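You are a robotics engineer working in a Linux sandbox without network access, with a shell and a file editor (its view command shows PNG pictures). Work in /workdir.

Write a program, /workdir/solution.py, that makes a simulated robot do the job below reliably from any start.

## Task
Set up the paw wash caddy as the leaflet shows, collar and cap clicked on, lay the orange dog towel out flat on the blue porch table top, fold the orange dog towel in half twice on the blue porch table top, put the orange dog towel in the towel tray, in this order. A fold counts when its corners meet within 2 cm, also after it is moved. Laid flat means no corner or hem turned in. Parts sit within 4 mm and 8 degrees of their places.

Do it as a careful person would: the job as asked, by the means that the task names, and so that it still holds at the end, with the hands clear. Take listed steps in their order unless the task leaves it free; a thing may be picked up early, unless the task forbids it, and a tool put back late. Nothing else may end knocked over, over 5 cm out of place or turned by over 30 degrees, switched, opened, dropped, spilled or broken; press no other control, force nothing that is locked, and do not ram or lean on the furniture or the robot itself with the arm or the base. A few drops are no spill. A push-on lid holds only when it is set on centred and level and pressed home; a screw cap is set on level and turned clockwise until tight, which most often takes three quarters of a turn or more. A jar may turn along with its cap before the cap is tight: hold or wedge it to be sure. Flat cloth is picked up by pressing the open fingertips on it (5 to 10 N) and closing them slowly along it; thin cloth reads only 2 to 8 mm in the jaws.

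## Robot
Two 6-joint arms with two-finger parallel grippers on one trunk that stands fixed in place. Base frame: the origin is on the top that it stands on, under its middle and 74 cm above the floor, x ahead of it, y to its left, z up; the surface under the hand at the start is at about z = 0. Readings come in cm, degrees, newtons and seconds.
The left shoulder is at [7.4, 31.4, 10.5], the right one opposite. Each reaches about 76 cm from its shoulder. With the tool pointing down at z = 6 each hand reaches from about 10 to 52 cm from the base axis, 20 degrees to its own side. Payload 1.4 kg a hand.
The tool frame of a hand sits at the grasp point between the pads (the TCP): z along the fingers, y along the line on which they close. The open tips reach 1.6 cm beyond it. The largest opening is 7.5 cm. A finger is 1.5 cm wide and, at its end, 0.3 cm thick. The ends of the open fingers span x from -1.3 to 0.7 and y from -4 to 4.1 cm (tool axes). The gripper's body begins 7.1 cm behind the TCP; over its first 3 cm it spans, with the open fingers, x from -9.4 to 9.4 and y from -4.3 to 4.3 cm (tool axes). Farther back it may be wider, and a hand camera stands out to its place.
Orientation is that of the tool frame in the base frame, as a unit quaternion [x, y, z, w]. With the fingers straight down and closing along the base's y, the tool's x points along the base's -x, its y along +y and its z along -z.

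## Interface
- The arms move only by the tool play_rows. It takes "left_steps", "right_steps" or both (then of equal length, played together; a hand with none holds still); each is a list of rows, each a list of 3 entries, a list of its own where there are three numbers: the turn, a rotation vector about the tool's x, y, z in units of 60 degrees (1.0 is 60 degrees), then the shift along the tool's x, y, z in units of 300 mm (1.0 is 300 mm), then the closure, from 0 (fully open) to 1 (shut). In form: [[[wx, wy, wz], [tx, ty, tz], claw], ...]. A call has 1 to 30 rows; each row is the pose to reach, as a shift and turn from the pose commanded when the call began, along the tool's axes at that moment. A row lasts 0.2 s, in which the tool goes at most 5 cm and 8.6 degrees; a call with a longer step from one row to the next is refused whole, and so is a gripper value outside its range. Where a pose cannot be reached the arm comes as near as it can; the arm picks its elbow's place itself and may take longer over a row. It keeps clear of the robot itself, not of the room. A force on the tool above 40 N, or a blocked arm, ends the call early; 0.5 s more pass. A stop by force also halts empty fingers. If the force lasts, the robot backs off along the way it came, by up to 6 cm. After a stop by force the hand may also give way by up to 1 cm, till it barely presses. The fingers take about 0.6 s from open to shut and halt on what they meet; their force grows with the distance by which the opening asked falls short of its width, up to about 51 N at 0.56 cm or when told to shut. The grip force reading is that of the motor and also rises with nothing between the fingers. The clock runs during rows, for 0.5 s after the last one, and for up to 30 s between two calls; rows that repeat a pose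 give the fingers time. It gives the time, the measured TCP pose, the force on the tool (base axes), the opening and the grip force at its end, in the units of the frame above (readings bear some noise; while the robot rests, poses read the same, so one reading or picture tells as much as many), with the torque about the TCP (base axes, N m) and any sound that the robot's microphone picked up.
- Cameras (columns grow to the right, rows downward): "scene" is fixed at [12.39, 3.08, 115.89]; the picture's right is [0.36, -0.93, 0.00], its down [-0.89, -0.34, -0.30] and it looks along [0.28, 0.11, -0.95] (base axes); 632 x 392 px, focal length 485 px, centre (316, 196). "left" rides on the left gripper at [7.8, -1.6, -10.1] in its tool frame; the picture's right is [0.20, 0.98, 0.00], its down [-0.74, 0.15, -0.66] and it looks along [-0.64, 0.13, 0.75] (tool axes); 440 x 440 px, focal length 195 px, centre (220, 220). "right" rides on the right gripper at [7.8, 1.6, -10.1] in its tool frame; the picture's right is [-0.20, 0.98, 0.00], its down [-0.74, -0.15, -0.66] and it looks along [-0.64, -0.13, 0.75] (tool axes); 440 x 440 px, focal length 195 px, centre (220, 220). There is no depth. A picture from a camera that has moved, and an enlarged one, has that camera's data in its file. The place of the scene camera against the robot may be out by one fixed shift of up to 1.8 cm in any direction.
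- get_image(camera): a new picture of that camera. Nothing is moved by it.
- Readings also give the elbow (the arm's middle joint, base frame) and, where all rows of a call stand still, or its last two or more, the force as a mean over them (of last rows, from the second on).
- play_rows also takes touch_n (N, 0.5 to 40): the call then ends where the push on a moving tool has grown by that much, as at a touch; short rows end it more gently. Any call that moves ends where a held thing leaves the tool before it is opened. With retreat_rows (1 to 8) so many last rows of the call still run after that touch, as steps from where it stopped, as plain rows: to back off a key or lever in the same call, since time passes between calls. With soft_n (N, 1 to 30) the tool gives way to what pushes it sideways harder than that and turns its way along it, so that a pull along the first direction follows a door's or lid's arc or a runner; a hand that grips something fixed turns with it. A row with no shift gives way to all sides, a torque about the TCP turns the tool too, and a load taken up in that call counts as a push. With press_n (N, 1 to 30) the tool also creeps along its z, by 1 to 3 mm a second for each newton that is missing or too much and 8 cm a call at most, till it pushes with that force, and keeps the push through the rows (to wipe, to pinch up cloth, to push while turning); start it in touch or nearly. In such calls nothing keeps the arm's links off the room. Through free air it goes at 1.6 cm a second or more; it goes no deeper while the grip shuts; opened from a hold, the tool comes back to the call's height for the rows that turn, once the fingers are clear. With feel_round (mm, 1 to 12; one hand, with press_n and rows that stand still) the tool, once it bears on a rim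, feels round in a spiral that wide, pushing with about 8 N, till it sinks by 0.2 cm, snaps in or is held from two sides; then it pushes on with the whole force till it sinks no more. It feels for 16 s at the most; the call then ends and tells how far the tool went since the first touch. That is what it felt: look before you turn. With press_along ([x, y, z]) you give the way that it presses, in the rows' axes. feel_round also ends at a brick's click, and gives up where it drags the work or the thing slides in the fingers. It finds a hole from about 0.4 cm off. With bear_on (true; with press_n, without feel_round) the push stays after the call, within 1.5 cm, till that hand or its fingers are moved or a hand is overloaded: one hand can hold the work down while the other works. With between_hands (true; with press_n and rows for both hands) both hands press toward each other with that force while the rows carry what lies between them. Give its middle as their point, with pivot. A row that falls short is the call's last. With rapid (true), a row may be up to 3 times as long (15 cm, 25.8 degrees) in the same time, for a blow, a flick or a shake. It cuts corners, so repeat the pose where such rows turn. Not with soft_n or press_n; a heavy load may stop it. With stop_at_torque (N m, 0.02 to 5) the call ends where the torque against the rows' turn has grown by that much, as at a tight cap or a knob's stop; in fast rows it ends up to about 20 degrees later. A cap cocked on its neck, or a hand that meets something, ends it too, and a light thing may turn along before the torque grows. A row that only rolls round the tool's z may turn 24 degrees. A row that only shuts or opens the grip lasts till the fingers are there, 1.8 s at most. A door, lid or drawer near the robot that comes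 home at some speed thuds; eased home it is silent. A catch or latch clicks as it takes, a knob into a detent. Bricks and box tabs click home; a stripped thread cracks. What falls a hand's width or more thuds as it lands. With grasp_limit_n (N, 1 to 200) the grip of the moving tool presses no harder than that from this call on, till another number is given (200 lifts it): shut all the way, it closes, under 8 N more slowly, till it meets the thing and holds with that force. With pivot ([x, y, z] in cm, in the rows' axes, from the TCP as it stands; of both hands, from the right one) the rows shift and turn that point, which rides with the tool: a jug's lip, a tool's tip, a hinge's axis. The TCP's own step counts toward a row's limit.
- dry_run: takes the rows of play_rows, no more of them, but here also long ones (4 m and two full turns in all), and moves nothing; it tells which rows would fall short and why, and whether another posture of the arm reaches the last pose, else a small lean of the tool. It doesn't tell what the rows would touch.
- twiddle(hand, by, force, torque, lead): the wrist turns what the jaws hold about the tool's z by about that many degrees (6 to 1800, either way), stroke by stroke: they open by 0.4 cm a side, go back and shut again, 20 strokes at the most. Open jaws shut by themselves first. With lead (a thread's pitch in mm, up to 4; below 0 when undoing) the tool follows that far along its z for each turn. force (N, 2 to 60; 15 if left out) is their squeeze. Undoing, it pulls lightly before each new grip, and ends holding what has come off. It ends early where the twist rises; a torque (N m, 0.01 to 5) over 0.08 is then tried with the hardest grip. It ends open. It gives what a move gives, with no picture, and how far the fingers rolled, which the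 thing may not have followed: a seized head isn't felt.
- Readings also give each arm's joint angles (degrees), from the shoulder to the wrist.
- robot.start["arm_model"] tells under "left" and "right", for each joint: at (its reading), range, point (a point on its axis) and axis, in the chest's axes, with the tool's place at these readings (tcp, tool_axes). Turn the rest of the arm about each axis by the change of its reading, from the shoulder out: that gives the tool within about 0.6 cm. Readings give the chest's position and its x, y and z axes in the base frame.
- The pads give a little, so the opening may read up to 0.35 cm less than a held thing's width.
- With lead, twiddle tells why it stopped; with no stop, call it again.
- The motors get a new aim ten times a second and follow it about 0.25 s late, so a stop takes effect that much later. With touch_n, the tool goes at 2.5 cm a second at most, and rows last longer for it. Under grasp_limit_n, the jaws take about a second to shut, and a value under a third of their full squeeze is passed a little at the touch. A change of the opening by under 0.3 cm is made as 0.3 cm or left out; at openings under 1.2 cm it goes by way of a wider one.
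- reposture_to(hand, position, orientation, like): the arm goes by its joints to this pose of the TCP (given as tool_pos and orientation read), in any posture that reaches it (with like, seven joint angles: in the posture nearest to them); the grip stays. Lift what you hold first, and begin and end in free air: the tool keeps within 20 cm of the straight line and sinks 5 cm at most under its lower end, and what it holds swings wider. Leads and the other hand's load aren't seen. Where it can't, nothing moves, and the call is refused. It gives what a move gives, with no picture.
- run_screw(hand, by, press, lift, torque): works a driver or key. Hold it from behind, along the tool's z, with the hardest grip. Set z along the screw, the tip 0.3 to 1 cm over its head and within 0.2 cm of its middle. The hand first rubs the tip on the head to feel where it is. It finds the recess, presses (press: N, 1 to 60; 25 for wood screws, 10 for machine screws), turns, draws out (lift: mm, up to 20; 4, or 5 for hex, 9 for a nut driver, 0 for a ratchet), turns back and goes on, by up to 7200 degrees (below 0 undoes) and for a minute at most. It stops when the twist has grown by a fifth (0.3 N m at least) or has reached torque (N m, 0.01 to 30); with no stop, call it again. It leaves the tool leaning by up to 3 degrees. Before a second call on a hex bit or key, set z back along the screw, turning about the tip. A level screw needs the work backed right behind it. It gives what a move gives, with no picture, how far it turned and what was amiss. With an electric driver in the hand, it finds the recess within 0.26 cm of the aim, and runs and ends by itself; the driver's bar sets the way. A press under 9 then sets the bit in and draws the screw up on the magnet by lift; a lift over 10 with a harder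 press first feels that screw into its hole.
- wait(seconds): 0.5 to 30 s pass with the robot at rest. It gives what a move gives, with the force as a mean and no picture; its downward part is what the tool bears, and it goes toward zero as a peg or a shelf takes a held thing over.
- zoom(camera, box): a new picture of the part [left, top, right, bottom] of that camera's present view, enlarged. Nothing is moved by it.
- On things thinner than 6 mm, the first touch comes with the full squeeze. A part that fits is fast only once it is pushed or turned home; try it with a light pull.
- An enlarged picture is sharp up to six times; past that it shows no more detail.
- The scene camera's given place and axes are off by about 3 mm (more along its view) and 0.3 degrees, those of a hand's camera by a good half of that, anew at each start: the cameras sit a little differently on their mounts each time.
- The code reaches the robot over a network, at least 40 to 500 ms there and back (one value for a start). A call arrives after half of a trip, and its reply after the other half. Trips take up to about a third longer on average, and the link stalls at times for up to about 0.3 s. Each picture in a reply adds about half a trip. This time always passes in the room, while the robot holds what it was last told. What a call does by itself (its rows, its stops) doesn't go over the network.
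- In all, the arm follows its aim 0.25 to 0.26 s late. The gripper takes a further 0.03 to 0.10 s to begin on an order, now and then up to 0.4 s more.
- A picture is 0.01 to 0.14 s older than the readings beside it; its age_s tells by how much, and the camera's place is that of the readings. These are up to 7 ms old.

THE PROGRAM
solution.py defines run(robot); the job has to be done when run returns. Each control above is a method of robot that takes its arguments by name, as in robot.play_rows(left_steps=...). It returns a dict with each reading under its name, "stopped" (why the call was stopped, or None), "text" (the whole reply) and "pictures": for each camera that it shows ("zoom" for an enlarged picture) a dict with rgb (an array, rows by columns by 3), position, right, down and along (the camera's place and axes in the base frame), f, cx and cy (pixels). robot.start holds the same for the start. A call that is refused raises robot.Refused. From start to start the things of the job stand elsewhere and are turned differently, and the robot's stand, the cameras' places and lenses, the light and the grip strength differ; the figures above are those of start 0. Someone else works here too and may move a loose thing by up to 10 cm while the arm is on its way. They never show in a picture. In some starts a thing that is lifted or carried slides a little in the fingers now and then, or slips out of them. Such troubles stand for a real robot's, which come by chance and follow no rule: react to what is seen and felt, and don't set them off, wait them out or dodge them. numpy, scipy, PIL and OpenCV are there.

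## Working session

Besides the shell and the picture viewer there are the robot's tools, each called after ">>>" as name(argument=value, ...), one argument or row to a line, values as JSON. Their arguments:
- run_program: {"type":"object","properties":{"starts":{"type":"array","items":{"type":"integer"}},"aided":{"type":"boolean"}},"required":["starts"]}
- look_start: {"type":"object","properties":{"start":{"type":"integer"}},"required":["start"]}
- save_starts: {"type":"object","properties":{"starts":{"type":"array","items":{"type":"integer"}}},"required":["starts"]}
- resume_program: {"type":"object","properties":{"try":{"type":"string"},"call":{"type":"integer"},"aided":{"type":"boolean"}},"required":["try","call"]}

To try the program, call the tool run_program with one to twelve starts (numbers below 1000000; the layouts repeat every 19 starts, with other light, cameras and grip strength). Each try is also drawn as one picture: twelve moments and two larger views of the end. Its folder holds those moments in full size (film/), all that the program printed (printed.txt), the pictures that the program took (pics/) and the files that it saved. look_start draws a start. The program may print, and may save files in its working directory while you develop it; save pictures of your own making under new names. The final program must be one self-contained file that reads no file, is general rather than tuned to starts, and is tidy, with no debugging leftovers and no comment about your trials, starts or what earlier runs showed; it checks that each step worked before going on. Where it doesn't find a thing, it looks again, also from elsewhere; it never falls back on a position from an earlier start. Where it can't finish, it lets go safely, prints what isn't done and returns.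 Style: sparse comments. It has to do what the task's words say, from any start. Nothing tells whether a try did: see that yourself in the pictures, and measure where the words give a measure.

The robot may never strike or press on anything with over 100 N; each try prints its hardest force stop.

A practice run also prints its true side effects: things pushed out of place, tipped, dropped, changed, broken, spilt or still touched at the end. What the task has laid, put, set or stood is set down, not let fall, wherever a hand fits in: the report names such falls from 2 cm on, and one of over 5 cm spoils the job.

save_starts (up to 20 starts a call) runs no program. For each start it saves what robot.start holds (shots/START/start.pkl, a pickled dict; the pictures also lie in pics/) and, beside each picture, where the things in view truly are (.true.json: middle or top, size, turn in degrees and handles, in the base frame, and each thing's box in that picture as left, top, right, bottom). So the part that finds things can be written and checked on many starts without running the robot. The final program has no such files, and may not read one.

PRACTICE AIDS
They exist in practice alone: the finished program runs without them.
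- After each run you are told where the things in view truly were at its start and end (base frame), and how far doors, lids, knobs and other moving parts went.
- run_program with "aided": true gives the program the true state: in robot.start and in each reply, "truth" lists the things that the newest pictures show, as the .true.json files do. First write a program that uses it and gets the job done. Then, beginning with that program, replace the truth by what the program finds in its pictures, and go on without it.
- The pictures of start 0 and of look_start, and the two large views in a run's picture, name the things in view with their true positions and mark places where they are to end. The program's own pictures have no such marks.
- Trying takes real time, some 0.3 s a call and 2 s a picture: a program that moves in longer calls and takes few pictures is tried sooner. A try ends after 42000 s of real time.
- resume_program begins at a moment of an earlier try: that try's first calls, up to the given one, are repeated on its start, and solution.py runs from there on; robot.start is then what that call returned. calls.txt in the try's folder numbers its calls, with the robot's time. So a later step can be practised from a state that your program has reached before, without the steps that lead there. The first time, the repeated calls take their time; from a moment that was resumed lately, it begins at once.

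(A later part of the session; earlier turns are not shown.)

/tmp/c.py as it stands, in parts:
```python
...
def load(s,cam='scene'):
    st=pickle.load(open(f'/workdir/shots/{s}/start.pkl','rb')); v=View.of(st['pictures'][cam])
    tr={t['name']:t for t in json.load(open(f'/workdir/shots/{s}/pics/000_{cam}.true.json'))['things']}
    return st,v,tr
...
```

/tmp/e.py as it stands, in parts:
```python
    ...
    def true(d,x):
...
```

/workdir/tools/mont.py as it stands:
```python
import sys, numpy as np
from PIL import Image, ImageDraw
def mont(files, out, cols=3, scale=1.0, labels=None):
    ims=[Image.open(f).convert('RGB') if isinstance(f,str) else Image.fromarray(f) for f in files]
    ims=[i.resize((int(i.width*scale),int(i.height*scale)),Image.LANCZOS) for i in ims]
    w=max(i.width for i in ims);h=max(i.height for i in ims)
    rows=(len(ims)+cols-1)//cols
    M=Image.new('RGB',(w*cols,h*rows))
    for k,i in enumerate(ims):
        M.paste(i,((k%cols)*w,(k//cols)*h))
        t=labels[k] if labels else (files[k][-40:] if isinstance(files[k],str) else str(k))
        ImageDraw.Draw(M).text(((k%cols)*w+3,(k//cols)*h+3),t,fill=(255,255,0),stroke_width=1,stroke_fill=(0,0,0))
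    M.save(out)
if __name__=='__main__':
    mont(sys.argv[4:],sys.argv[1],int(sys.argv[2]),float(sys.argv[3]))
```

```bash
cd /workdir && cat src/n_fit.py
```

```text
# For each part: what it goes on, the height of its foot there, and the height at which it enters.
SEATS = {'washer': (None, CADDY_FLOOR, CADDY_TOP), 'liner': ('washer', 0.3, 8.2), 'collar': ('washer', 6.85, 8.2),
         'soap': (None, CADDY_FLOOR, CADDY_TOP), 'brush': (None, CADDY_FLOOR, CADDY_TOP),
         'balm': (None, CADDY_FLOOR, CADDY_TOP), 'cap': ('balm', 5.8, 7.5)}
LIDS = ('collar', 'cap')
SQUEEZE = {'liner': 11, 'cap': 30}
LEAN = {'collar': 8.0, 'cap': 5.0}


class Fitter(Worker):
    """Puts the caddy's parts together with the left hand."""

    def __init__(self, robot):
        super().__init__(robot)
        self.places = {}
        self.held = None
        self.squash = 0.0

    def note(self, name, T):
        part = PARTS[name]
        self.places[name] = T
        self.posts[name] = (T[0, 3], T[1, 3], part.radius, T[2, 3] + part.height)

    def forget(self, name):
        self.places.pop(name, None)
        self.posts.pop(name, None)

    def blockers(self):
        return join(self.robot_balls(), *[PARTS[name].balls(T) for name, T in self.places.items()])

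    def loose(self):
        return [name for name in PARTS if name not in self.filled and not (self.held and self.held[0] == name)]

    def hold(self, name, grip):
        self.held = name and (name, grip)
        self.load[self.left] = PARTS[name].balls(grip) if name else NOTHING

    def mask(self, *but):
        """A test for points hidden by the robot, the caddy or parts other than these."""
        balls = join(*[b for arm in self.arms for b in (self.hand(arm, loaded=False), arm.links())])
        others = {name: T for name, T in self.places.items() if name not in but}
        if self.held and self.held[0] not in but:
            others[self.held[0]] = self.left.pose() @ self.held[1]

        def test(view, X):
            out = hidden(view, X, balls)
            for name, T in others.items():
                if np.linalg.norm(T[:2, 3] - X[:, :2].mean(0)) < 25:
                    out |= PARTS[name].covers(T, view.eye, X, 0.15)
            way = view.eye - X
            at = apply(inv(self.caddy), X + way * ((CADDY_TOP - X[:, 2]) / way[:, 2])[:, None])
            return out | (X[:, 2] < CADDY_TOP + 0.1) & (np.abs(at[:, :2]).max(1) < CADDY_SIDE / 2 + 0.3)
        return test

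    @staticmethod
    def ends(name, T):
        return apply(T, [(0, 0, 0), (0, 0, PARTS[name].height)])

    def overview(self):
        return [self.evidence(None, grid((20, 58), (y - 19, y + 19), 19, 5.0), 2) for y in (14, 48)]

    def scan(self):
        """Finds every loose part, with the scene camera and the left hand's camera."""
        arm = self.left
        for attempt in range(3):
            self.posts['unknown'] = PARTS_BLANKET
            views = []
            for bearing, radius in ((-32, 30), (0, 27), (35, 30), (0, 40)):
                bearing += (0, 14, -14)[attempt]
                self.travel(arm, arm.ik(hand_pose(arm.base + radius * toward(bearing) + 23 * UP, bearing, 30)))
                views.append(self.evidence(arm))
            self.park([arm], PARTS_AREA)
            views += self.overview()
            for name in self.filled:
                for e in views:
                    e.explain(PARTS[name], self.places[name])
            spots = grid((18, 62), (-12, 72), 0.6)
            spots = spots[np.abs(apply(inv(self.caddy), spots)[:, :2]).max(1) > CADDY_SIDE / 2 + 0.5]
            missing = []
            for name in self.loose():
                self.forget(name)
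                spot, score = search_standing(views, PARTS[name], spots)
                dbg('scan', name, spot, round(score, 2))  #DBG
                if score < 0.55 - 0.04 * attempt:
                    missing.append(name)
                    continue
                self.note(name, upright(spot))
                for e in views:
                    e.explain(PARTS[name], self.places[name])
            self.posts['towel'] = carve(views, 'towel', (20, 64), (-26, 30), 8)
            self.posts['caddy'] = np.c_[apply(self.caddy, grid((-6, 6), (-6, 6), 2))[:, :2], [(1.8, CADDY_TOP)] * 49]
            if not missing:
                del self.posts['unknown']
                return
        raise Failed('not found: ' + ', '.join(missing))

    def seat(self, name):
        """Where a part's foot is to end, and the height at which it enters."""
        base, depth, rim = SEATS[name]
        if base is None:
            return apply(self.caddy, HOLES[name][:2] + (depth,)), rim
        return apply(self.places[base], depth * UP), self.places[base][2, 3] + rim

    @staticmethod
    def span(name):
        return min(OPEN, 2 * PARTS[name].radius + 1.8)

    @staticmethod
    def stance(foot, yaw, lean=0.0):
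        """The pose of a part that faces along yaw, with its foot swung ahead by lean."""
        return frame(foot, turn([0, 0, np.radians(yaw)]) @ turn([0, -np.radians(lean), 0]))

    @staticmethod
    def grip_pose(name, pitch):
        """The hand's pose in the axes of the part; the pads' lowest corners come to lie by its axis."""
        part, t = PARTS[name], np.radians(pitch)
        back = 0.8 * (1.6 * np.sin(t) - 0.5 * np.cos(t))
        return hand_pose(vec(-back, 0, part.grip), 0, pitch)

    def grasps(self, name, foot, pitch, lift, ignore, lean=0):
        """Ways for the hand to hold a part that stands at `foot`, best first: (rating, yaw)."""
        arm, out = self.left, []
        for swing in range(-100, 101, 10):
            yaw = arm.bearing(foot) + swing
            grip = self.grip_pose(name, pitch)
            q = arm.ik(self.stance(foot, yaw) @ grip, margin=6 + 12 * (lean > 0))
            high = None if q is None else arm.ik(self.stance(foot + lift * UP, yaw, lean) @ grip, q, margin=5)
            if high is not None:
                path = [q, (q + high) / 2, high]
                room = self.clear(arm, path, self.span(name), ignore + ['towel'])
                room = min(room, self.clear(arm, path, self.span(name), ignore) + 1.0)
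                out.append((min(room, 1.5) - 3 * max(0, 0.5 - room) - 0.006 * abs(swing), yaw))
        return sorted(out, reverse=True)

    def ways_in(self, name, pitch):
        foot, rim = self.seat(name)
        base = [SEATS[name][0], 'liner'] if SEATS[name][0] else []
        return self.grasps(name, foot, pitch, rim - foot[2] + 2.0, [name] + base, LEAN.get(name, -11.0))

    def plan(self, name):
        """The pitch and heading of the hand for taking a part, so that it can also set it in."""
        options = []
        for pitch in (20, 24, 28, 32, 36, 40, 44):
            take = self.grasps(name, self.places[name][:3, 3], pitch, 5, [name])
            put = self.ways_in(name, pitch)
            if take and put:
                options.append((take[0][0] + put[0][0] - 0.02 * pitch, pitch, take[0][1]))
        if not options:
            raise Failed(f'the {name} is out of reach')
        dbg('plan', name, np.array(max(options)))  #DBG
        return max(options)[1:]

    def sight_part(self, name, reach=0.0):
        """Looks at a part on the table with the hand's camera. Notes its pose and tells if it is there."""
        part, T = PARTS[name], self.places[name]
        e = self.evidence(self.left, self.ends(name, T), part.radius + 1 + reach)
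        if reach:
            for other, place in self.places.items():
                if other != name and np.linalg.norm(place[:2, 3] - e.view.eye[:2]) < np.linalg.norm(T[:2, 3] - e.view.eye[:2]):
                    e.explain(PARTS[other], place)
            T = upright(search_standing([e], part, T[:3, 3] + grid((-reach, reach), (-reach, reach), 0.3))[0])
        T, matched, _ = fit_part(e.view, part, T, (1, 1, 0.05, 0, 0, 0), self.mask(name))
        score = rate_all([e], part, np.eye(3), T[None, :3, 3])[0][0]
        dbg('see', name, T[:3, 3] - self.places[name][:3, 3], round(matched, 2), round(score, 2))  #DBG
        dbg_part('see_' + name, e.view, [(part, T)])  #DBG
        if matched < 0.45 or score < 0.25:
            return False
        self.note(name, T)
        return True

    def sight_held(self, e=None):
        """Fits the held part anew, as it may have slid or swung in the fingers. Tells if it is still held."""
        arm, (name, grip) = self.left, self.held
        part, T = PARTS[name], arm.pose() @ grip
        if arm.opening < part.width - 1.0:
            return False
        e = e or self.evidence(arm, self.ends(name, T), part.radius + 2)
        centre, guesses = apply(T, part.grip * UP), []
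        slides = grid((-1.5, 1.5), (-2.4, 2.4), 0.3)[:, [0, 2, 1]]
        for swing in range(-42, 43, 3):
            R = T[:3, :3] @ turn([0, np.radians(swing), 0])
            spots = centre + (slides - part.grip * UP) @ R.T
            score = rate_all([e], part, R, spots)[0] - 0.01 * np.linalg.norm(slides, axis=1) - 0.001 * abs(swing)
            guesses.append((score.max(), frame(spots[score.argmax()], R)))
        mask, slid = self.mask(name), max(guesses, key=lambda g: g[0])[1]
        fits = [fit_part(e.view, part, G, (play, 0.03, play, 0.3, 3, 0), mask, 0.5, self.squash)
                for G, play in ((T, 0.03), (T, 0.4), (slid, 0.4))]
        now = fits[np.argmax([f[1] for f in fits] - vec(0, 0.06, 0.08))][0]
        D = inv(T) @ now  #DBG
        dbg('held', name, D[:3, 3], tilt(D), np.array([f[1] for f in fits]), 'true', dbg_off(self, name, now))  #DBG
        dbg_part('held_' + name, e.view, [(part, now)])  #DBG
        self.hold(name, inv(arm.pose()) @ now)
        return True

    def take(self, name):
        """Takes a standing part and lifts it. Tells if that worked."""
        arm, part = self.left, PARTS[name]
        pitch, yaw = self.plan(name)

        def grasp(above=0.0):
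            return self.stance(self.places[name][:3, 3] * [1, 1, 0] + above * UP, yaw) @ self.grip_pose(name, pitch)

        above = min(5.0, part.height - part.grip + 3.2)
        self.travel(arm, arm.ik(grasp(above), margin=2), 1 - self.span(name) / OPEN)
        if not self.sight_part(name, 1.5):
            return False
        self.move(arm, grasp(above), grasp(1.0), speed=1.5)
        for attempt in range(3):
            self.arrive(arm, grasp(), UP)
            if not self.sight_part(name):
                return False
            off = apply(inv(grasp()), arm.pose()[:3, 3])
            dbg('at grasp', off, gap(arm.pose(), grasp())[1])  #DBG
            if abs(off[1]) < 0.2 and np.linalg.norm(off) < 0.35:
                break
        self.grip(arm, 0, 1, grasp_limit_n=SQUEEZE.get(name, 40))
        dbg('grip', arm.opening, part.width, _STATE['reply']['left_gripper_force'])  #DBG
        if abs(arm.opening - part.width) > 0.9:
            return False
        T = self.stance(self.places[name][:3, 3], yaw)
        view = self.look(arm, self.ends(name, T), part.radius + 1)
        T, matched, self.squash = fit_part(view, part, T, (0.5, 0.5, 0.06, 0.7, 0.7, 4 if name in SQUEEZE else 1), self.mask(name))
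        dbg('gripped', T[:3, 3] - self.places[name][:3, 3], tilt(T), round(matched, 2), round(self.squash, 1), dbg_off(self, name, T))  #DBG
        dbg_part('gripped_' + name, view, [(part, T)])  #DBG
        self.hold(name, inv(arm.pose()) @ T)
        self.forget(name)
        self.move(arm, shifted(arm.pose(), 3 * UP), speed=1.5)
        return self.sight_held()

    def aim_at(self, name):
        """One look at the held part and its seat. Gives the seat as the hand's camera has it."""
        arm, base = self.left, SEATS[name][0]
        foot, rim = self.seat(name)
        T = arm.pose() @ self.held[1]
        if not self.sight_held():
            raise Failed(f'the {name} slipped out of the fingers')
        if base is None:
            view = self.look(arm, self.outline('caddy'), 1)
            C, _, matched = fit_mark(view, self.marks['caddy'], self.caddy, self.blockers(), (0.6, 0.6, 0.3, 0.5, 0.5, 1))
            seen = apply(C, HOLES[name][:2] + (CADDY_TOP,))
            dbg_part('caddy', view, [(self.marks['caddy'], C)])  #DBG
        else:
            view = self.look(arm, self.ends(base, self.places[base]), PARTS[base].radius + 1)
            B, matched, _ = fit_part(view, PARTS[base], self.places[base], (0.5, 0.5, 0.1, 0.3, 0.3, 0), self.mask(base))
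            seen = apply(B, SEATS[name][2] * UP)
            dbg_part('base', view, [(PARTS[base], B)])  #DBG
        dbg('seat', seen - [foot[0], foot[1], rim], round(matched, 2))  #DBG
        return seen

    def put(self, name):
        arm, part = self.left, PARTS[name]
        foot, rim = self.seat(name)
        mouth, depth = vec(foot[0], foot[1], rim), rim - foot[2]
        pitch = np.degrees(np.arccos(-self.held[1][2, 2]))
        yaw = self.ways_in(name, pitch)[0][1]
        ahead = toward(yaw)
        lean = LEAN.get(name, -11.0)

        def tool(height, forward=0.0, lean=0.0):
            """The hand's pose for the part's foot at this height over the mouth, its foot swung ahead by lean."""
            return self.stance(mouth + height * UP + forward * ahead, yaw, lean) @ inv(self.held[1])

        def offset():
            off = (arm.pose() @ self.held[1])[:3, 3] - mouth
            return vec(off @ ahead, off @ np.cross(UP, ahead), off[2])

        dip = part.radius * np.sin(np.radians(abs(lean)))
        start = 1.2 * (name == 'collar') + 0.7 + dip
        self.travel(arm, arm.ik(tool(start + 1.2, -0.15, lean), margin=2))
        mouth = self.aim_at(name)
        for attempt in range(4):
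            for _ in range(4):
                self.arrive(arm, tool(start, -0.12, lean), UP)
                mouth = self.aim_at(name)
                dbg('hover', offset(), tilt(arm.pose() @ self.held[1]))  #DBG
                if abs(offset()[0] + 0.12) < 0.15 and abs(offset()[1]) < 0.1:
                    break
            inside = min(1.5, depth - 0.2)
            for poses in ([tool(dip, -0.12, lean), tool(-dip - 0.2, 0.15, lean)], [tool(-inside, 0.1, 0.3 * lean * (name not in LIDS))]):
                self.move(arm, *poses, speed=0.6)
                dbg('in', offset(), tilt(arm.pose() @ self.held[1]), arm.aim - arm.q)  #DBG
            self.sight_held()
            dbg('entered?', offset(), tilt(arm.pose() @ self.held[1]))  #DBG
            if offset()[2] < -0.55 * inside:
                break
            self.move(arm, shifted(arm.pose(), (start + 0.5 - offset()[2]) * UP), speed=1.0)
        else:
            raise Failed(f'the {name} does not go in')
        low = -depth - 0.2 + 1.3 * (name == 'liner')
        self.move(arm, tool(max(low, -inside - 1)), tool(low), speed=0.8)
        self.sight_held()
        dbg('in', offset(), tilt(arm.pose() @ self.held[1]), 'want', low)  #DBG
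        if name in LIDS:
            self.press(tool(-depth), mouth)
            dbg('in', offset(), tilt(arm.pose() @ self.held[1]), 'want', -depth)  #DBG
        T = arm.pose() @ self.held[1]
        self.grip(arm, self.span(name), 3)
        self.hold(None, None)
        self.note(name, upright([T[0, 3], T[1, 3], foot[2]]))
        self.filled.append(name)
        self.move(arm, shifted(arm.pose(), (part.height - part.grip + 3) * UP), speed=1.5)

    def press(self, T, point):
        """Presses straight down at a point, ever harder, till something clicks."""
        arm = self.left
        self.heard, trim = '', 0
        rest = arm.aim.copy()
        T = arm.pose()
        for force in (4, 8, 12, 16, 20, 24, 28, 32):
            now = arm.pose()
            off = np.r_[(T[:3, 3] - now[:3, 3]) * [1, 1, 0], np.degrees(turn_of(T[:3, :3] @ now[:3, :3].T))]
            trim = trim + 0.5 * np.linalg.solve(arm.jacobian(arm.q, now[:3, 3]), off)
            aim = rest + trim + arm.strain(arm.q, point, -force * UP)
            reply = self.play({arm: self.split(arm, [aim], 1.0)})
            dbg('press', force, arm.pose()[:3, 3] - T[:3, 3], gap(T, arm.pose())[1], arm.force, arm.aim - arm.q, self.heard)  #DBG
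            if 'snap' in self.heard or 'click' in self.heard or reply['stopped']:
                break
        self.play({arm: self.split(arm, [arm.q.copy()], 1.5)})
```

```bash
cd /workdir && cat src/p_cloth.py src/dbg.py /tmp/exp.py; cat tools/show.sh tools/build.py
```

```text
TIP = vec(-0.3, 0, 1.6)


def tip_pose(p, R):
    """The hand's pose, turned by R, that has the lowest corners of its fingertips about p."""
    return frame(p - R @ (TIP + [np.clip(-6 * R[2, 0], -0.8, 0.8), 0, 0]), R)


def about(axis, deg):
    return turn(unit(axis) * np.radians(deg))


class Draper(Fitter):
    """Moves that handle cloth."""

    def tip(self, arm):
        T = arm.pose()
        return T[:3, 3] - tip_pose(np.zeros(3), T[:3, :3])[:3, 3]

    def leaning(self, arm, p, R, near=None):
        """The pose with the tips at p that leans out from the turn R no more than its reach needs."""
        axis = np.cross(toward(arm.bearing(p)), UP)
        for lean in range(0, 100, 2):
            T = tip_pose(p, about(axis, lean) @ R)
            if arm.ik(T, near, margin=6) is not None:
                return T
        raise Failed(f'the {arm.side} hand cannot reach {np.round(p)}')

    def stances(self, arm, p, across, tilt, slack=20):
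        """Turns of the hand for a pinch at p whose jaws close along `across`, best first: (rating, R)."""
        out = []
        for off in range(-slack, slack + 1, 10):
            for yaw in heading(across) + off + vec(90, -90):
                for pitch in (0, 8, -8, 16, -16, 24, 32, 38) if abs(wrap(yaw - arm.bearing(p))) < 115 else ():
                    R = about(np.cross(UP, toward(heading(across) + off)), tilt) @ hand_pose(p, yaw, pitch)[:3, :3]
                    q = arm.ik(tip_pose(p * [1, 1, 0], R), margin=8)
                    high = None if q is None else arm.ik(tip_pose(vec(p[0], p[1], 4), R), q, margin=4)
                    if high is not None:
                        room = self.clear(arm, [q], 4.0, ['towel'])
                        out.append((min(room, 1.5) - 3 * max(0, 0.5 - room) - 0.02 * abs(off) - 0.008 * abs(pitch)
                                    - 0.002 * abs(q[5]), R))
        return sorted(out, key=lambda o: -o[0])

    def pinch(self, grasps, span=4.0, force=5.0, top=0.3):
        """grasps: {arm: (point, turn, way)}. Presses one fingertip on the cloth at that point and sweeps the other,
        which lies that way from it, up to it."""
        def tool(arm, z, opening):
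            p, R, way = grasps[arm]
            return tip_pose(vec(p[0], p[1], z) + R[:, 1] * np.sign(R[:, 1] @ way) * opening / 2, R)

        for arm, (p, R, way) in grasps.items():
            self.travel(arm, arm.ik(self.leaning(arm, vec(p[0], p[1], 9) + way * span / 2, R)), 1 - span / OPEN)
        for z, speed in ((top + 2.2, 2.0), (top - 0.1, 0.7)):
            self.carry({arm: [tool(arm, z, span)] for arm in grasps}, speed)
        push = {arm: arm.strain(arm.q, self.tip(arm), -force * UP) for arm in grasps}
        self.play({arm: [arm.aim + t * push[arm] for t in (0.3, 0.6, 1)] for arm in grasps})
        dbg('pressed', *[np.r_[self.tip(a) - grasps[a][0], a.force[2]] for a in grasps])  #DBG
        widths = np.linspace(span, 0, 5)[1:]
        sweep = {arm: [arm.aim + arm.ik(tool(arm, top, max(w, 0.5)), arm.q, 0) - arm.ik(tool(arm, top, span), arm.q, 0) for w in widths] for arm in grasps}
        self.play({arm: sweep[arm] + sweep[arm][-1:] * 3 for arm in grasps}, {arm: 1 - widths / OPEN for arm in grasps})
        dbg('shut', *[np.r_[self.tip(a) - grasps[a][0], a.opening, _STATE['reply'][a.side + '_gripper_force']] for a in grasps])  #DBG
        self.play({arm: [arm.q + t * (arm.aim - arm.q) for t in (0.5, 0, 0)] for arm in grasps}, {arm: 1 for arm in grasps})
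        self.snap('shut', grasps)  #DBG

    def snap(self, name, arms):  #DBG
        for arm in arms:  #DBG
            dbg_img(name + '_' + arm.side, self.look(arm, self.tip(arm), 4.5).rgb)  #DBG

    def carry(self, routes, speed=2.5):
        """Moves the hands together through their lists of poses."""
        paths, last = {arm: [] for arm in routes}, {arm: arm.q for arm in routes}
        for goals in zip(*routes.values()):
            legs = {arm: (arm.pose(last[arm]), T) for arm, T in zip(routes, goals)}
            n = int(max(max(far / speed, angle / 5) for far, angle in (gap(*leg) for leg in legs.values()))) + 1
            for arm, leg in legs.items():
                for t in np.arange(1, n + 1) / n:
                    last[arm] = self.line(arm, [blend(*leg, t)], 99, last[arm])[-1]
                    paths[arm].append(last[arm])
        aims = {arm: [arm.aim] + self.lead(arm, path) for arm, path in paths.items()}
        rows = {arm: [] for arm in routes}
        for k in range(1, len(aims[arm])):
            n = int(max(max(far / 4.8, angle / 8) for far, angle in
                        (gap(arm.chain(q[k - 1])[0], arm.chain(q[k])[0]) for arm, q in aims.items()))) + 1
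            for arm, q in aims.items():
                rows[arm] += [q[k - 1] + (q[k] - q[k - 1]) * t / n for t in range(1, n + 1)]
        return self.play(rows)

    def lead_through(self, routes, turns, speed=2.5):
        """routes: {arm: points for the tips}; turns: {arm: how the hand is turned, if it can be}."""
        return self.carry({arm: [self.leaning(arm, p, turns[arm]) for p in points] for arm, points in routes.items()}, speed)

    def let_go(self, ways, span=2.5):
        """Opens the hands and draws them off, each first by its shift in `ways`."""
        self.play({arm: [arm.aim] * 2 for arm in ways}, {arm: 1 - span / OPEN for arm in ways})
        self.lead_through({arm: [self.tip(arm) + d, self.tip(arm) + d + 7 * UP] for arm, d in ways.items()},
                          {arm: arm.pose()[:3, :3] for arm in ways}, 1.5)
import pickle, os, json, time as _time
_LOG = open('log.txt', 'w')
_STATE = {'n': 0, 'truth': {}, 't0': _time.time(), 'time': 0}
np.set_printoptions(suppress=True, linewidth=200, precision=2)


def dbg(*a):
    print(f"[{_STATE['n']} t={_STATE['time']:.0f} r={_time.time()-_STATE['t0']:.0f}]", *a, file=_LOG, flush=True)


def dbg_call(body, name, args, reply):
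    _STATE['n'] += 1
    _STATE['time'] = reply.get('time', _STATE['time'])
    for t in reply.get('truth', []) or []:
        _STATE['truth'][t['name']] = t
    _STATE['reply'] = reply
    if 'left_moment' in reply:
        _STATE.setdefault('trace', []).append((_STATE['n'], name, [(a.aim.copy(), a.q.copy(), a.force.copy(), np.array(reply[a.side + '_moment']), a.opening) for a in body.arms]))
    known = ('stopped', 'text', 'time', 'truth', 'pictures', 'taken', 'chest position', 'chest axes')
    extra = {k: v for k, v in reply.items() if k not in known and not k.startswith(('left_', 'right_')) and 'joints allow' not in k and 'times; it has' not in k}
    if reply.get('stopped') or extra:
        dbg('   reply', name, reply.get('stopped'), extra)


def truth(name):
    for k, t in _STATE['truth'].items():
        if name in k:
            return t


def dbg_img(name, img):
    cv2.imwrite(f"d{_STATE['n']:04d}_{name}.jpg", np.ascontiguousarray(img[..., ::-1]), [cv2.IMWRITE_JPEG_QUALITY, 88])


def dbg_save(name, obj):
    pickle.dump(obj, open(f"d{_STATE['n']:04d}_{name}.pkl", 'wb'))


def _register():
    import sys, types
    m = types.ModuleType('<run_path>')
    m.__dict__.update({k: v for k, v in globals().items() if isinstance(v, type)})
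    sys.modules['<run_path>'] = m


def dbg_keep(w, name):
    _register()
    robot, w.robot = w.robot, None
    pickle.dump((w, _STATE['n'], _STATE['truth']), open(f"ck_{name}_{_STATE['n']}.pkl", 'wb'))
    w.robot = robot


def dbg_resume(robot, path, cls=None):
    _register()
    w, _STATE['n'], _STATE['truth'] = pickle.load(open('/workdir/runs/' + path, 'rb'))
    w.robot = robot
    if hasattr(w.survey, 'caddies'):
        w.survey.places = w.survey.__dict__.pop('caddies')
        w.marks, w.index = {'caddy': Caddy(w.filled), 'tray': Tray()}, {'caddy': len(w.survey.places) - 1}
    if cls:
        w.__class__ = cls
    return w


def dbg_part(name, view, items):
    im = np.ascontiguousarray(view.rgb).copy()
    for part, T in items:
        P = (part.edges if hasattr(part, 'edges') else part.outline)(apply(inv(T), view.eye))[0]
        for u in view.project(apply(T, P)):
            cv2.circle(im, (int(round(u[0] * 4)), int(round(u[1] * 4))), 3, (255, 255, 0), -1, cv2.LINE_AA, 2)
    dbg_img(name, im)


def tilt(T):
    return np.degrees(turn_of(T[:3, :3]))[:2] if abs(T[2, 2]) < 0 else np.degrees(np.arcsin(T[:2, 2]))


def dbg_off(w, name, T):
    t, c = truth({'balm': 'balm stick'}.get(name, name)), truth('caddy')
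    if t is None or c is None:
        return None
    return apply(inv(w.caddy), apply(T, PARTS[name].height / 2 * UP)) - (np.array(t['centre']) - np.array(c['centre']) * [1, 1, 0])


def dbg_towel(w, name='', box=None):
    v = w.look(None, box if box is not None else grid((18, 60), (-26, 22), 6, 2.0), 0)
    dbg_img('towel_' + name, v.rgb)
    t = truth('dog towel')
    if t:
        c = np.array(t['own_corners'])
        dbg('towel', name, c.tolist(), 'open', t['lies_open'], 'top', t['top_z'], 'sides', np.linalg.norm(c - np.roll(c, 1, 0), axis=1))
    return v


def dbg_corners():
    return np.array(truth('dog towel')['own_corners']) * [1, 1, 0] + [.35, .4, 0]


AREA = np.array([(x, y, 2.0) for x in range(22, 59, 6) for y in range(-26, 23, 6)])
def fold1(w):
    L,R=w.arms
    c=dbg_corners()
    near={L:c[0],R:c[3]}
    u=unit(c[1]+c[2]-c[0]-c[3]); v=np.cross(UP,u)
    g={}
    for a in w.arms:
        p=near[a]+2.4*u-a.out*2.2*v
        g[a]=(p,w.stances(a,p-2*u,-u,6.5)[0][1],-u)
    w.pinch(g)
    half=np.linalg.norm(g[L][0]-g[R][0])/2
    turns={a:g[a][1] for a in w.arms}
    mid=(g[L][0]+g[R][0])/2
    w.lead_through({a:[mid+a.out*(half+0.3)*v+d*u+z*UP for d,z in ((0,3),(-1,16),(-1,13))] for a in w.arms},turns,2); dbg_towel(w,'up')
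    def route(steps):
        c=dbg_corners(); mid=(c[1]+c[2])/2; v=unit(c[1]-c[2]); u=np.cross(v,UP)
        return {a:[mid+(d-2.5)*u+a.out*(half+0.4)*v+z*UP for d,z in steps] for a in w.arms}
    w.lead_through(route(((-11,9.5),(-6,8))),turns,2); w.snap('up',w.arms)
    turns={a:about(v,18)@turns[a] for a in w.arms}
    w.lead_through(route(((-1,3),(0,1.2))),turns,1.5); w.snap('down',w.arms)
    w.play({a:[a.aim]*2 for a in w.arms},{a:1-2/OPEN for a in w.arms})
    w.lead_through({a:[w.tip(a)+3.5*UP+0.8*u,w.tip(a)+9*UP] for a in w.arms},turns,1.2)
    w.park(w.arms,AREA); dbg_towel(w,'half'); dbg_keep(w,'half')
def fold2(w):
    a=w.left
    c=dbg_corners(); v=unit(c[0]+c[1]-c[2]-c[3]); u=np.cross(v,UP)
    p=(c[0]+c[1])/2-6.3*u-2.8*v
    R=w.stances(a,p+2*v,v,11)[0][1]
    w.pinch({a:(p,R,v)},4.5,5,0.5)
    level=about(u,11)@R
    w.lead_through({a:[p+2*UP+2*v,p+2*UP+12*v-1*u]},{a:level},1.5); dbg_towel(w,'drag')
    p=p+12*v-u
    def route(steps):
        c=dbg_corners(); v=unit(p-(c[2]+c[3])/2+6.3*u); e=(c[2]+c[3])/2-6.3*np.cross(v,UP)+2.9*v
        return {a:[p+(e-p)*t+z*UP for t,z in steps]}
    w.lead_through(route(((0.04,4),(0.2,10),(0.5,14),(0.78,10))),{a:level},2); dbg_towel(w,'up')
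    turns={a:about(u,10)@level}
    w.lead_through(route(((0.96,4),(1,2))),turns,1.5); w.snap('down',[a])
    w.play({a:[a.aim]*2},{a:1-2.8/OPEN})
    w.lead_through({a:[w.tip(a)+3.5*UP-0.8*v,w.tip(a)+9*UP]},turns,1.2); w.snap('off',[a])
    w.park([a],AREA); dbg_towel(w,'quarter'); dbg_keep(w,'quarter')
def run(robot):
    w=dbg_resume(robot,'023_start2/ck_flat_367.pkl',Draper)
    fold1(w); fold2(w)
#!/bin/bash
# usage: show.sh cols scale [glob] [run]
cd /workdir; R=${4:-$(ls -d runs/* | tail -1)}; echo $R; grep -v -E "travel|sight " $R/log.txt | sed 's/  */ /g; s/\[ /[/g; s/ \]/]/g' | cut -c1-200; rm -f v/a.png; python3 tools/mont.py v/a.png $1 $2 $R/d*${3}*.jpg
import sys,glob,os
os.chdir('/workdir')
final='final' in sys.argv
extra=[a for a in sys.argv[1:] if a.endswith('.py')]
files=sorted(glob.glob('src/[a-z]_*.py'))
if not final: files.insert(1,'src/dbg.py')
out=[]
for f in files+extra:
    t=open(f).read().strip('\n')
    if final: t='\n'.join(l for l in t.split('\n') if '#DBG' not in l)
    out.append(t)
src='\n\n\n'.join(out)+'\n'
compile(src,'solution.py','exec')
open('solution.py' if 'lib' not in sys.argv else 'tools/sol.py','w').write(src.replace("open('log.txt', 'w')","sys.stdout").replace('import pickle, os','import sys, pickle, os') if 'lib' in sys.argv else src)
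print(len(src.split('\n')),'lines')
```

```bash
cd /workdir && ls runs; grep -v -E "travel|sight " runs/014_start2/log.txt | sed 's/  */ /g; s/\[ /[/g; s/ \]/]/g' | cut -c1-170 | tail -75; python3 - <<'E'
import json
t=json.load(open('/workdir/shots/2/pics/000_scene.true.json'))
for x in (t if isinstance(t,list) else t.get('things',t)):
    if 'towel' in str(x)[:60]: print(json.dumps(x)[:900])
E
```

```text
002_start1
003_start1
004_start1
004_start14
004_start16
005_start10
005_start14
006_start1
006_start14
006_start16
007_start14
007_start2
008_start2
009_start2
010_start2
011_start22
011_start23
011_start24
011_start29
011_start31
011_start32
012_start2
013_start2
014_start2
015_start2
016_start2
017_start2
018_start2
019_start2
020_start2
021_start2
022_start2
023_start2
024_start2
025_start2
026_start2
[192 t=275 r=228] in [-0.06 0.09 -1.48] [3.65 0.45] [-0.05 -1.5 0.77 -1.15 -0.02 0.38]
[193 t=275 r=229] held brush [-0.05 -0.03 0.06] [-1.51 0.12] [0.69 0.75 0.35] true [-0.31 0.09 0.19]
[193 t=275 r=229] entered? [-0.11 0.06 -1.41] [2.14 0.43]
[195 t=277 r=233] held brush [0.02 -0.01 0.] [-0.24 0.01] [0.67 0.64 0.53] true [-0.19 -0.07 0.18]
[195 t=277 r=233] in [0.15 0.01 -2.42] [-0.34 -0.1] want -2.7
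[197 t=281 r=237] plan balm [1.88 20. -22.34]
[199 t=285 r=240] see balm [-0.05 -0.01 0.05] 0.82 0.84
[202 t=290 r=243] see balm [0.08 0.02 -0.02] 0.91 0.78
[202 t=290 r=243] at grasp [-0.01 0.16 -0.06] 0.15702550525923803
[203 t=292 r=245] grip 2.51 2.6 32.4
[204 t=292 r=246] gripped [0.04 0.11 -0.01] [0.07 0.03] 0.82 0.2 [-0.04 -0.1 -0.03]
[206 t=294 r=248] held balm [0.05 0.01 0.] [-0.63 -0.01] [0.8 0.81 0.82] true [0.17 -0.16 0.09]
[208 t=297 r=252] held balm [-0.22 -0.02 0.06] [0.87 -0.02] [0.73 0.82 0.75] true [0.16 0.06 0.11]
[209 t=297 r=253] seat [0.38 0.03 0.05] 0.87
[211 t=300 r=256] held balm [-0.07 -0.02 0.1] [-0.2 -0.03] [0.74 0.81 0.41] true [-0.27 -0.11 0.29]
[212 t=300 r=257] seat [-0.23 -0.18 0.11] 0.97
[212 t=300 r=257] hover [0.45 0.07 0.7] [10.92 -1.04]
[214 t=303 r=260] held balm [-0.01 -0.01 -0.] [0.11 0.04] [0.84 0.88 0.53] true [-0.29 -0.02 0.31]
[215 t=303 r=261] seat [-0.22 -0.06 0.13] 1.0
[215 t=303 r=261] hover [-0.08 -0.01 1.] [10.92 -1.18]
[216 t=306 r=263] in [0.02 -0.06 -0.27] [10.81 -1.2] [0.22 1.12 0.31 -0.41 0.07 -0.]
[217 t=309 r=265] in [-0.08 -0.01 -1.48] [3.9 -0.22] [0.1 -2.07 1.21 -1.26 -0.01 -0.17]
[218 t=309 r=266] held balm [-0.23 0.02 -0.] [2.58 -0.12] [0.63 0.66 0.68] true [-0.4 -0.04 0.29]
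[218 t=309 r=266] entered? [-0.31 0.01 -1.46] [6.45 -0.62]
[220 t=312 r=270] held balm [0.04 0.01 -0.01] [-0.46 -0.17] [0.73 0.71 0.66] true [-0.36 -0.01 0.2]
[220 t=312 r=270] in [-0.35 0.01 -2.38] [0.14 -0.19] want -2.7
[222 t=316 r=275] plan cap [2.6 20. 39.65]
[224 t=322 r=278] see cap [-0.47 -0.45 0.03] 1.0 0.86
[227 t=326 r=282] see cap [0.02 0.18 0.02] 1.0 0.83
[227 t=326 r=282] at grasp [0.01 -0.34 -0.4] 0.4881693671002325
[229 t=329 r=284] see cap [-0.02 0.01 0.01] 0.98 0.81
[229 t=329 r=284] at grasp [-0.07 -0.03 0.04] 0.32851746096619533
[230 t=331 r=286] grip 2.51 2.5135642904730178 26.2
[231 t=331 r=287] gripped [0.01 -0.02 0.01] [-0.03 0.01] 1.0 -1.6 [-0.3 0.29 0.01]
[233 t=333 r=289] held cap [0.02 0. -0.] [-0.55 0.01] [1. 1. 1.] true [-0.07 0.45 0.21]
[235 t=337 r=294] held cap [-0.03 0. 0.] [0.85 0.] [0.86 0.86 0.84] true [-0.11 0.01 0.06]
[236 t=337 r=295] seat [0.54 0.12 0.04] 0.51
[238 t=340 r=298] held cap [-0.11 -0.02 0.14] [-2.2 0.04] [0.71 0.89 0.71] true [-0.23 -0. 0.18]
[239 t=340 r=299] seat [0.23 -0.02 0.06] 0.52
[239 t=340 r=299] hover [0.11 0.21 0.78] [-6.81 0.8]
[241 t=343 r=303] held cap [0.02 -0.01 0.] [-0.53 0.] [0.89 0.89 0.91] true [-0.23 -0.05 0.1]
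[242 t=343 r=303] seat [0.44 -0. 0.06] 0.52
[242 t=343 r=303] hover [-0.4 -0.01 0.79] [-5.55 0.3]
[244 t=346 r=307] held cap [0. -0. -0.] [-0.26 0.] [0.91 0.89 0.96] true [-0.26 -0.08 0.17]
[245 t=346 r=308] seat [0.44 0.01 0.06] 0.51
[245 t=346 r=308] hover [-0.24 0.06 0.77] [-5.23 0.83]
[246 t=349 r=310] in [0.16 -0. 0.15] [-5.3 0.5] [0.44 1.56 0.66 -0.81 0.62 0.47]
[247 t=350 r=312] in [0.53 -0.06 0.13] [-2.04 0.14] [0.27 2.54 0.52 0.1 0.15 0.1]
[248 t=350 r=313] held cap [-0. 0.01 -0.05] [3.17 0.] [0.83 0.87 0.91] true [0.01 -0.11 0.09]
[248 t=350 r=313] entered? [0.53 -0.06 0.09] [1.11 -0.2]
[251 t=355 r=320] held cap [0.03 0.01 0.] [-1.24 -0.03] [0.95 0.89 0.95] true [-0.17 -0.08 0.14]
[252 t=355 r=320] seat [0.29 -0.01 0.08] 0.59
[252 t=355 r=320] hover [0.22 0.05 0.91] [-6.19 0.31]
[254 t=358 r=324] held cap [0.01 -0. 0.] [-0.46 0.01] [0.98 0.93 0.91] true [-0.14 0.01 0.16]
[255 t=358 r=325] seat [0.39 -0. 0.06] 0.43
[255 t=358 r=325] hover [-0.16 -0.13 0.86] [-5.42 0.9]
[257 t=362 r=328] held cap [-0.01 0. 0.] [-0.03 -0.01] [0.98 0.93 0.96] true [-0.25 -0. 0.14]
[258 t=362 r=329] seat [0.44 -0.01 0.06] 0.47
[258 t=362 r=329] hover [-0.24 0.07 0.73] [-5.07 0.28]
[259 t=364 r=331] in [0.03 -0.05 -0.3] [-4.99 0.67] [0.25 1.16 0.31 -0.35 -0.55 -0.4]
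[260 t=366 r=334] in [0.14 0.03 -1.39] [-0.36 -0.09] [0.23 1.13 -0.9 1.09 0.24 -0.44]
[261 t=366 r=335] held cap [-0.11 -0.01 -0.] [4.84 0.02] [0.84 0.82 0.94] true [-0.21 0. 0.11]
[261 t=366 r=335] entered? [0.03 0.02 -1.4] [4.46 -0.59]
[263 t=368 r=339] held cap [0.01 -0. -0.] [-0.5 0.01] [0.83 0.8 0.64] true [-0.27 -0.04 0.2]
[263 t=368 r=339] in [-0.02 -0.04 -1.31] [-1.1 0.24] want -1.9000000000000001
[264 t=370 r=341] press 4 [-0.06 0.01 -0.08] 0.1361058328319434 [2.1 0.5 6.4] [0.16 0.31 1.48 0.61 -0.29 0.17] 
[265 t=371 r=342] press 8 [-0.08 0.02 -0.17] 0.1978544247942283 [1.8 -0.9 8.8] [0.18 1.41 2.19 2.03 -0.23 0.27] 
[266 t=372 r=344] press 12 [-0.13 0.02 -0.28] 0.13496260207250446 [0.3 0.3 11.1] [0.15 2.66 2.65 3.62 -0.27 0.24] 
[267 t=373 r=346] press 16 [-0.17 0.04 -0.32] 0.3211299649638809 [0.4 0.6 15.9] [0.13 3.82 3.46 4.84 -0.41 0.27] 
[268 t=374 r=347] reply play_rows None {'heard': 'snap'}
[268 t=374 r=347] press 20 [-0.45 0.1 -0.46] 1.0028713301234056 [0. 0.9 18.8] [0.12 4.97 4.16 5.49 -0.58 0.3] 
[269 t=375 r=349] press 24 [-0.6 0.14 -0.61] 1.441612704996751 [0.2 0.5 21.6] [0.11 6.07 4.94 6.02 -0.73 0.35] 
[270 t=376 r=351] press 28 [-0.59 0.13 -1.13] 1.812100838114776 [-0.3 0. 23.5] [0.09 6.7 5.5 7.03 -0.84 0.37] 
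[271 t=378 r=352] press 32 [-0.51 0.18 -1.19] 1.6022371723129205 [0.5 0.1 27.9] [0.16 7.69 6.48 7.35 -0.98 0.45] 
[272 t=380 r=356] in [0.05 0.06 -1.6] [-1.65 0.13] want -1.7000000000000002
{"name": "orange dog towel", "centre": [39.3, -4.0, 2.3], "corners": [[25.8, -17.2, 1.2], [51.3, -1.4, 0.3], [49.6, 2.4, 1.2], [32.7, 2.9, 0.6]], "top_z": 6.5, "own_corners": [[42.2, -6.6, 0.4], [51.3, -1.4, 0.3], [44.8, -5.9, 2.0], [25.8, -17.2, 1.2]], "lies_open": 0.27, "box": [340, 148, 421, 237]}
{"name": "towel tray", "centre": [40.0, -35.0, 1.5], "size": [20.0, 28.0, 3.0], "yaw": -90.0, "tilt": 0, "foot_top_z": [0.0, 3.0], "box": [443, 137, 520, 237]}
```

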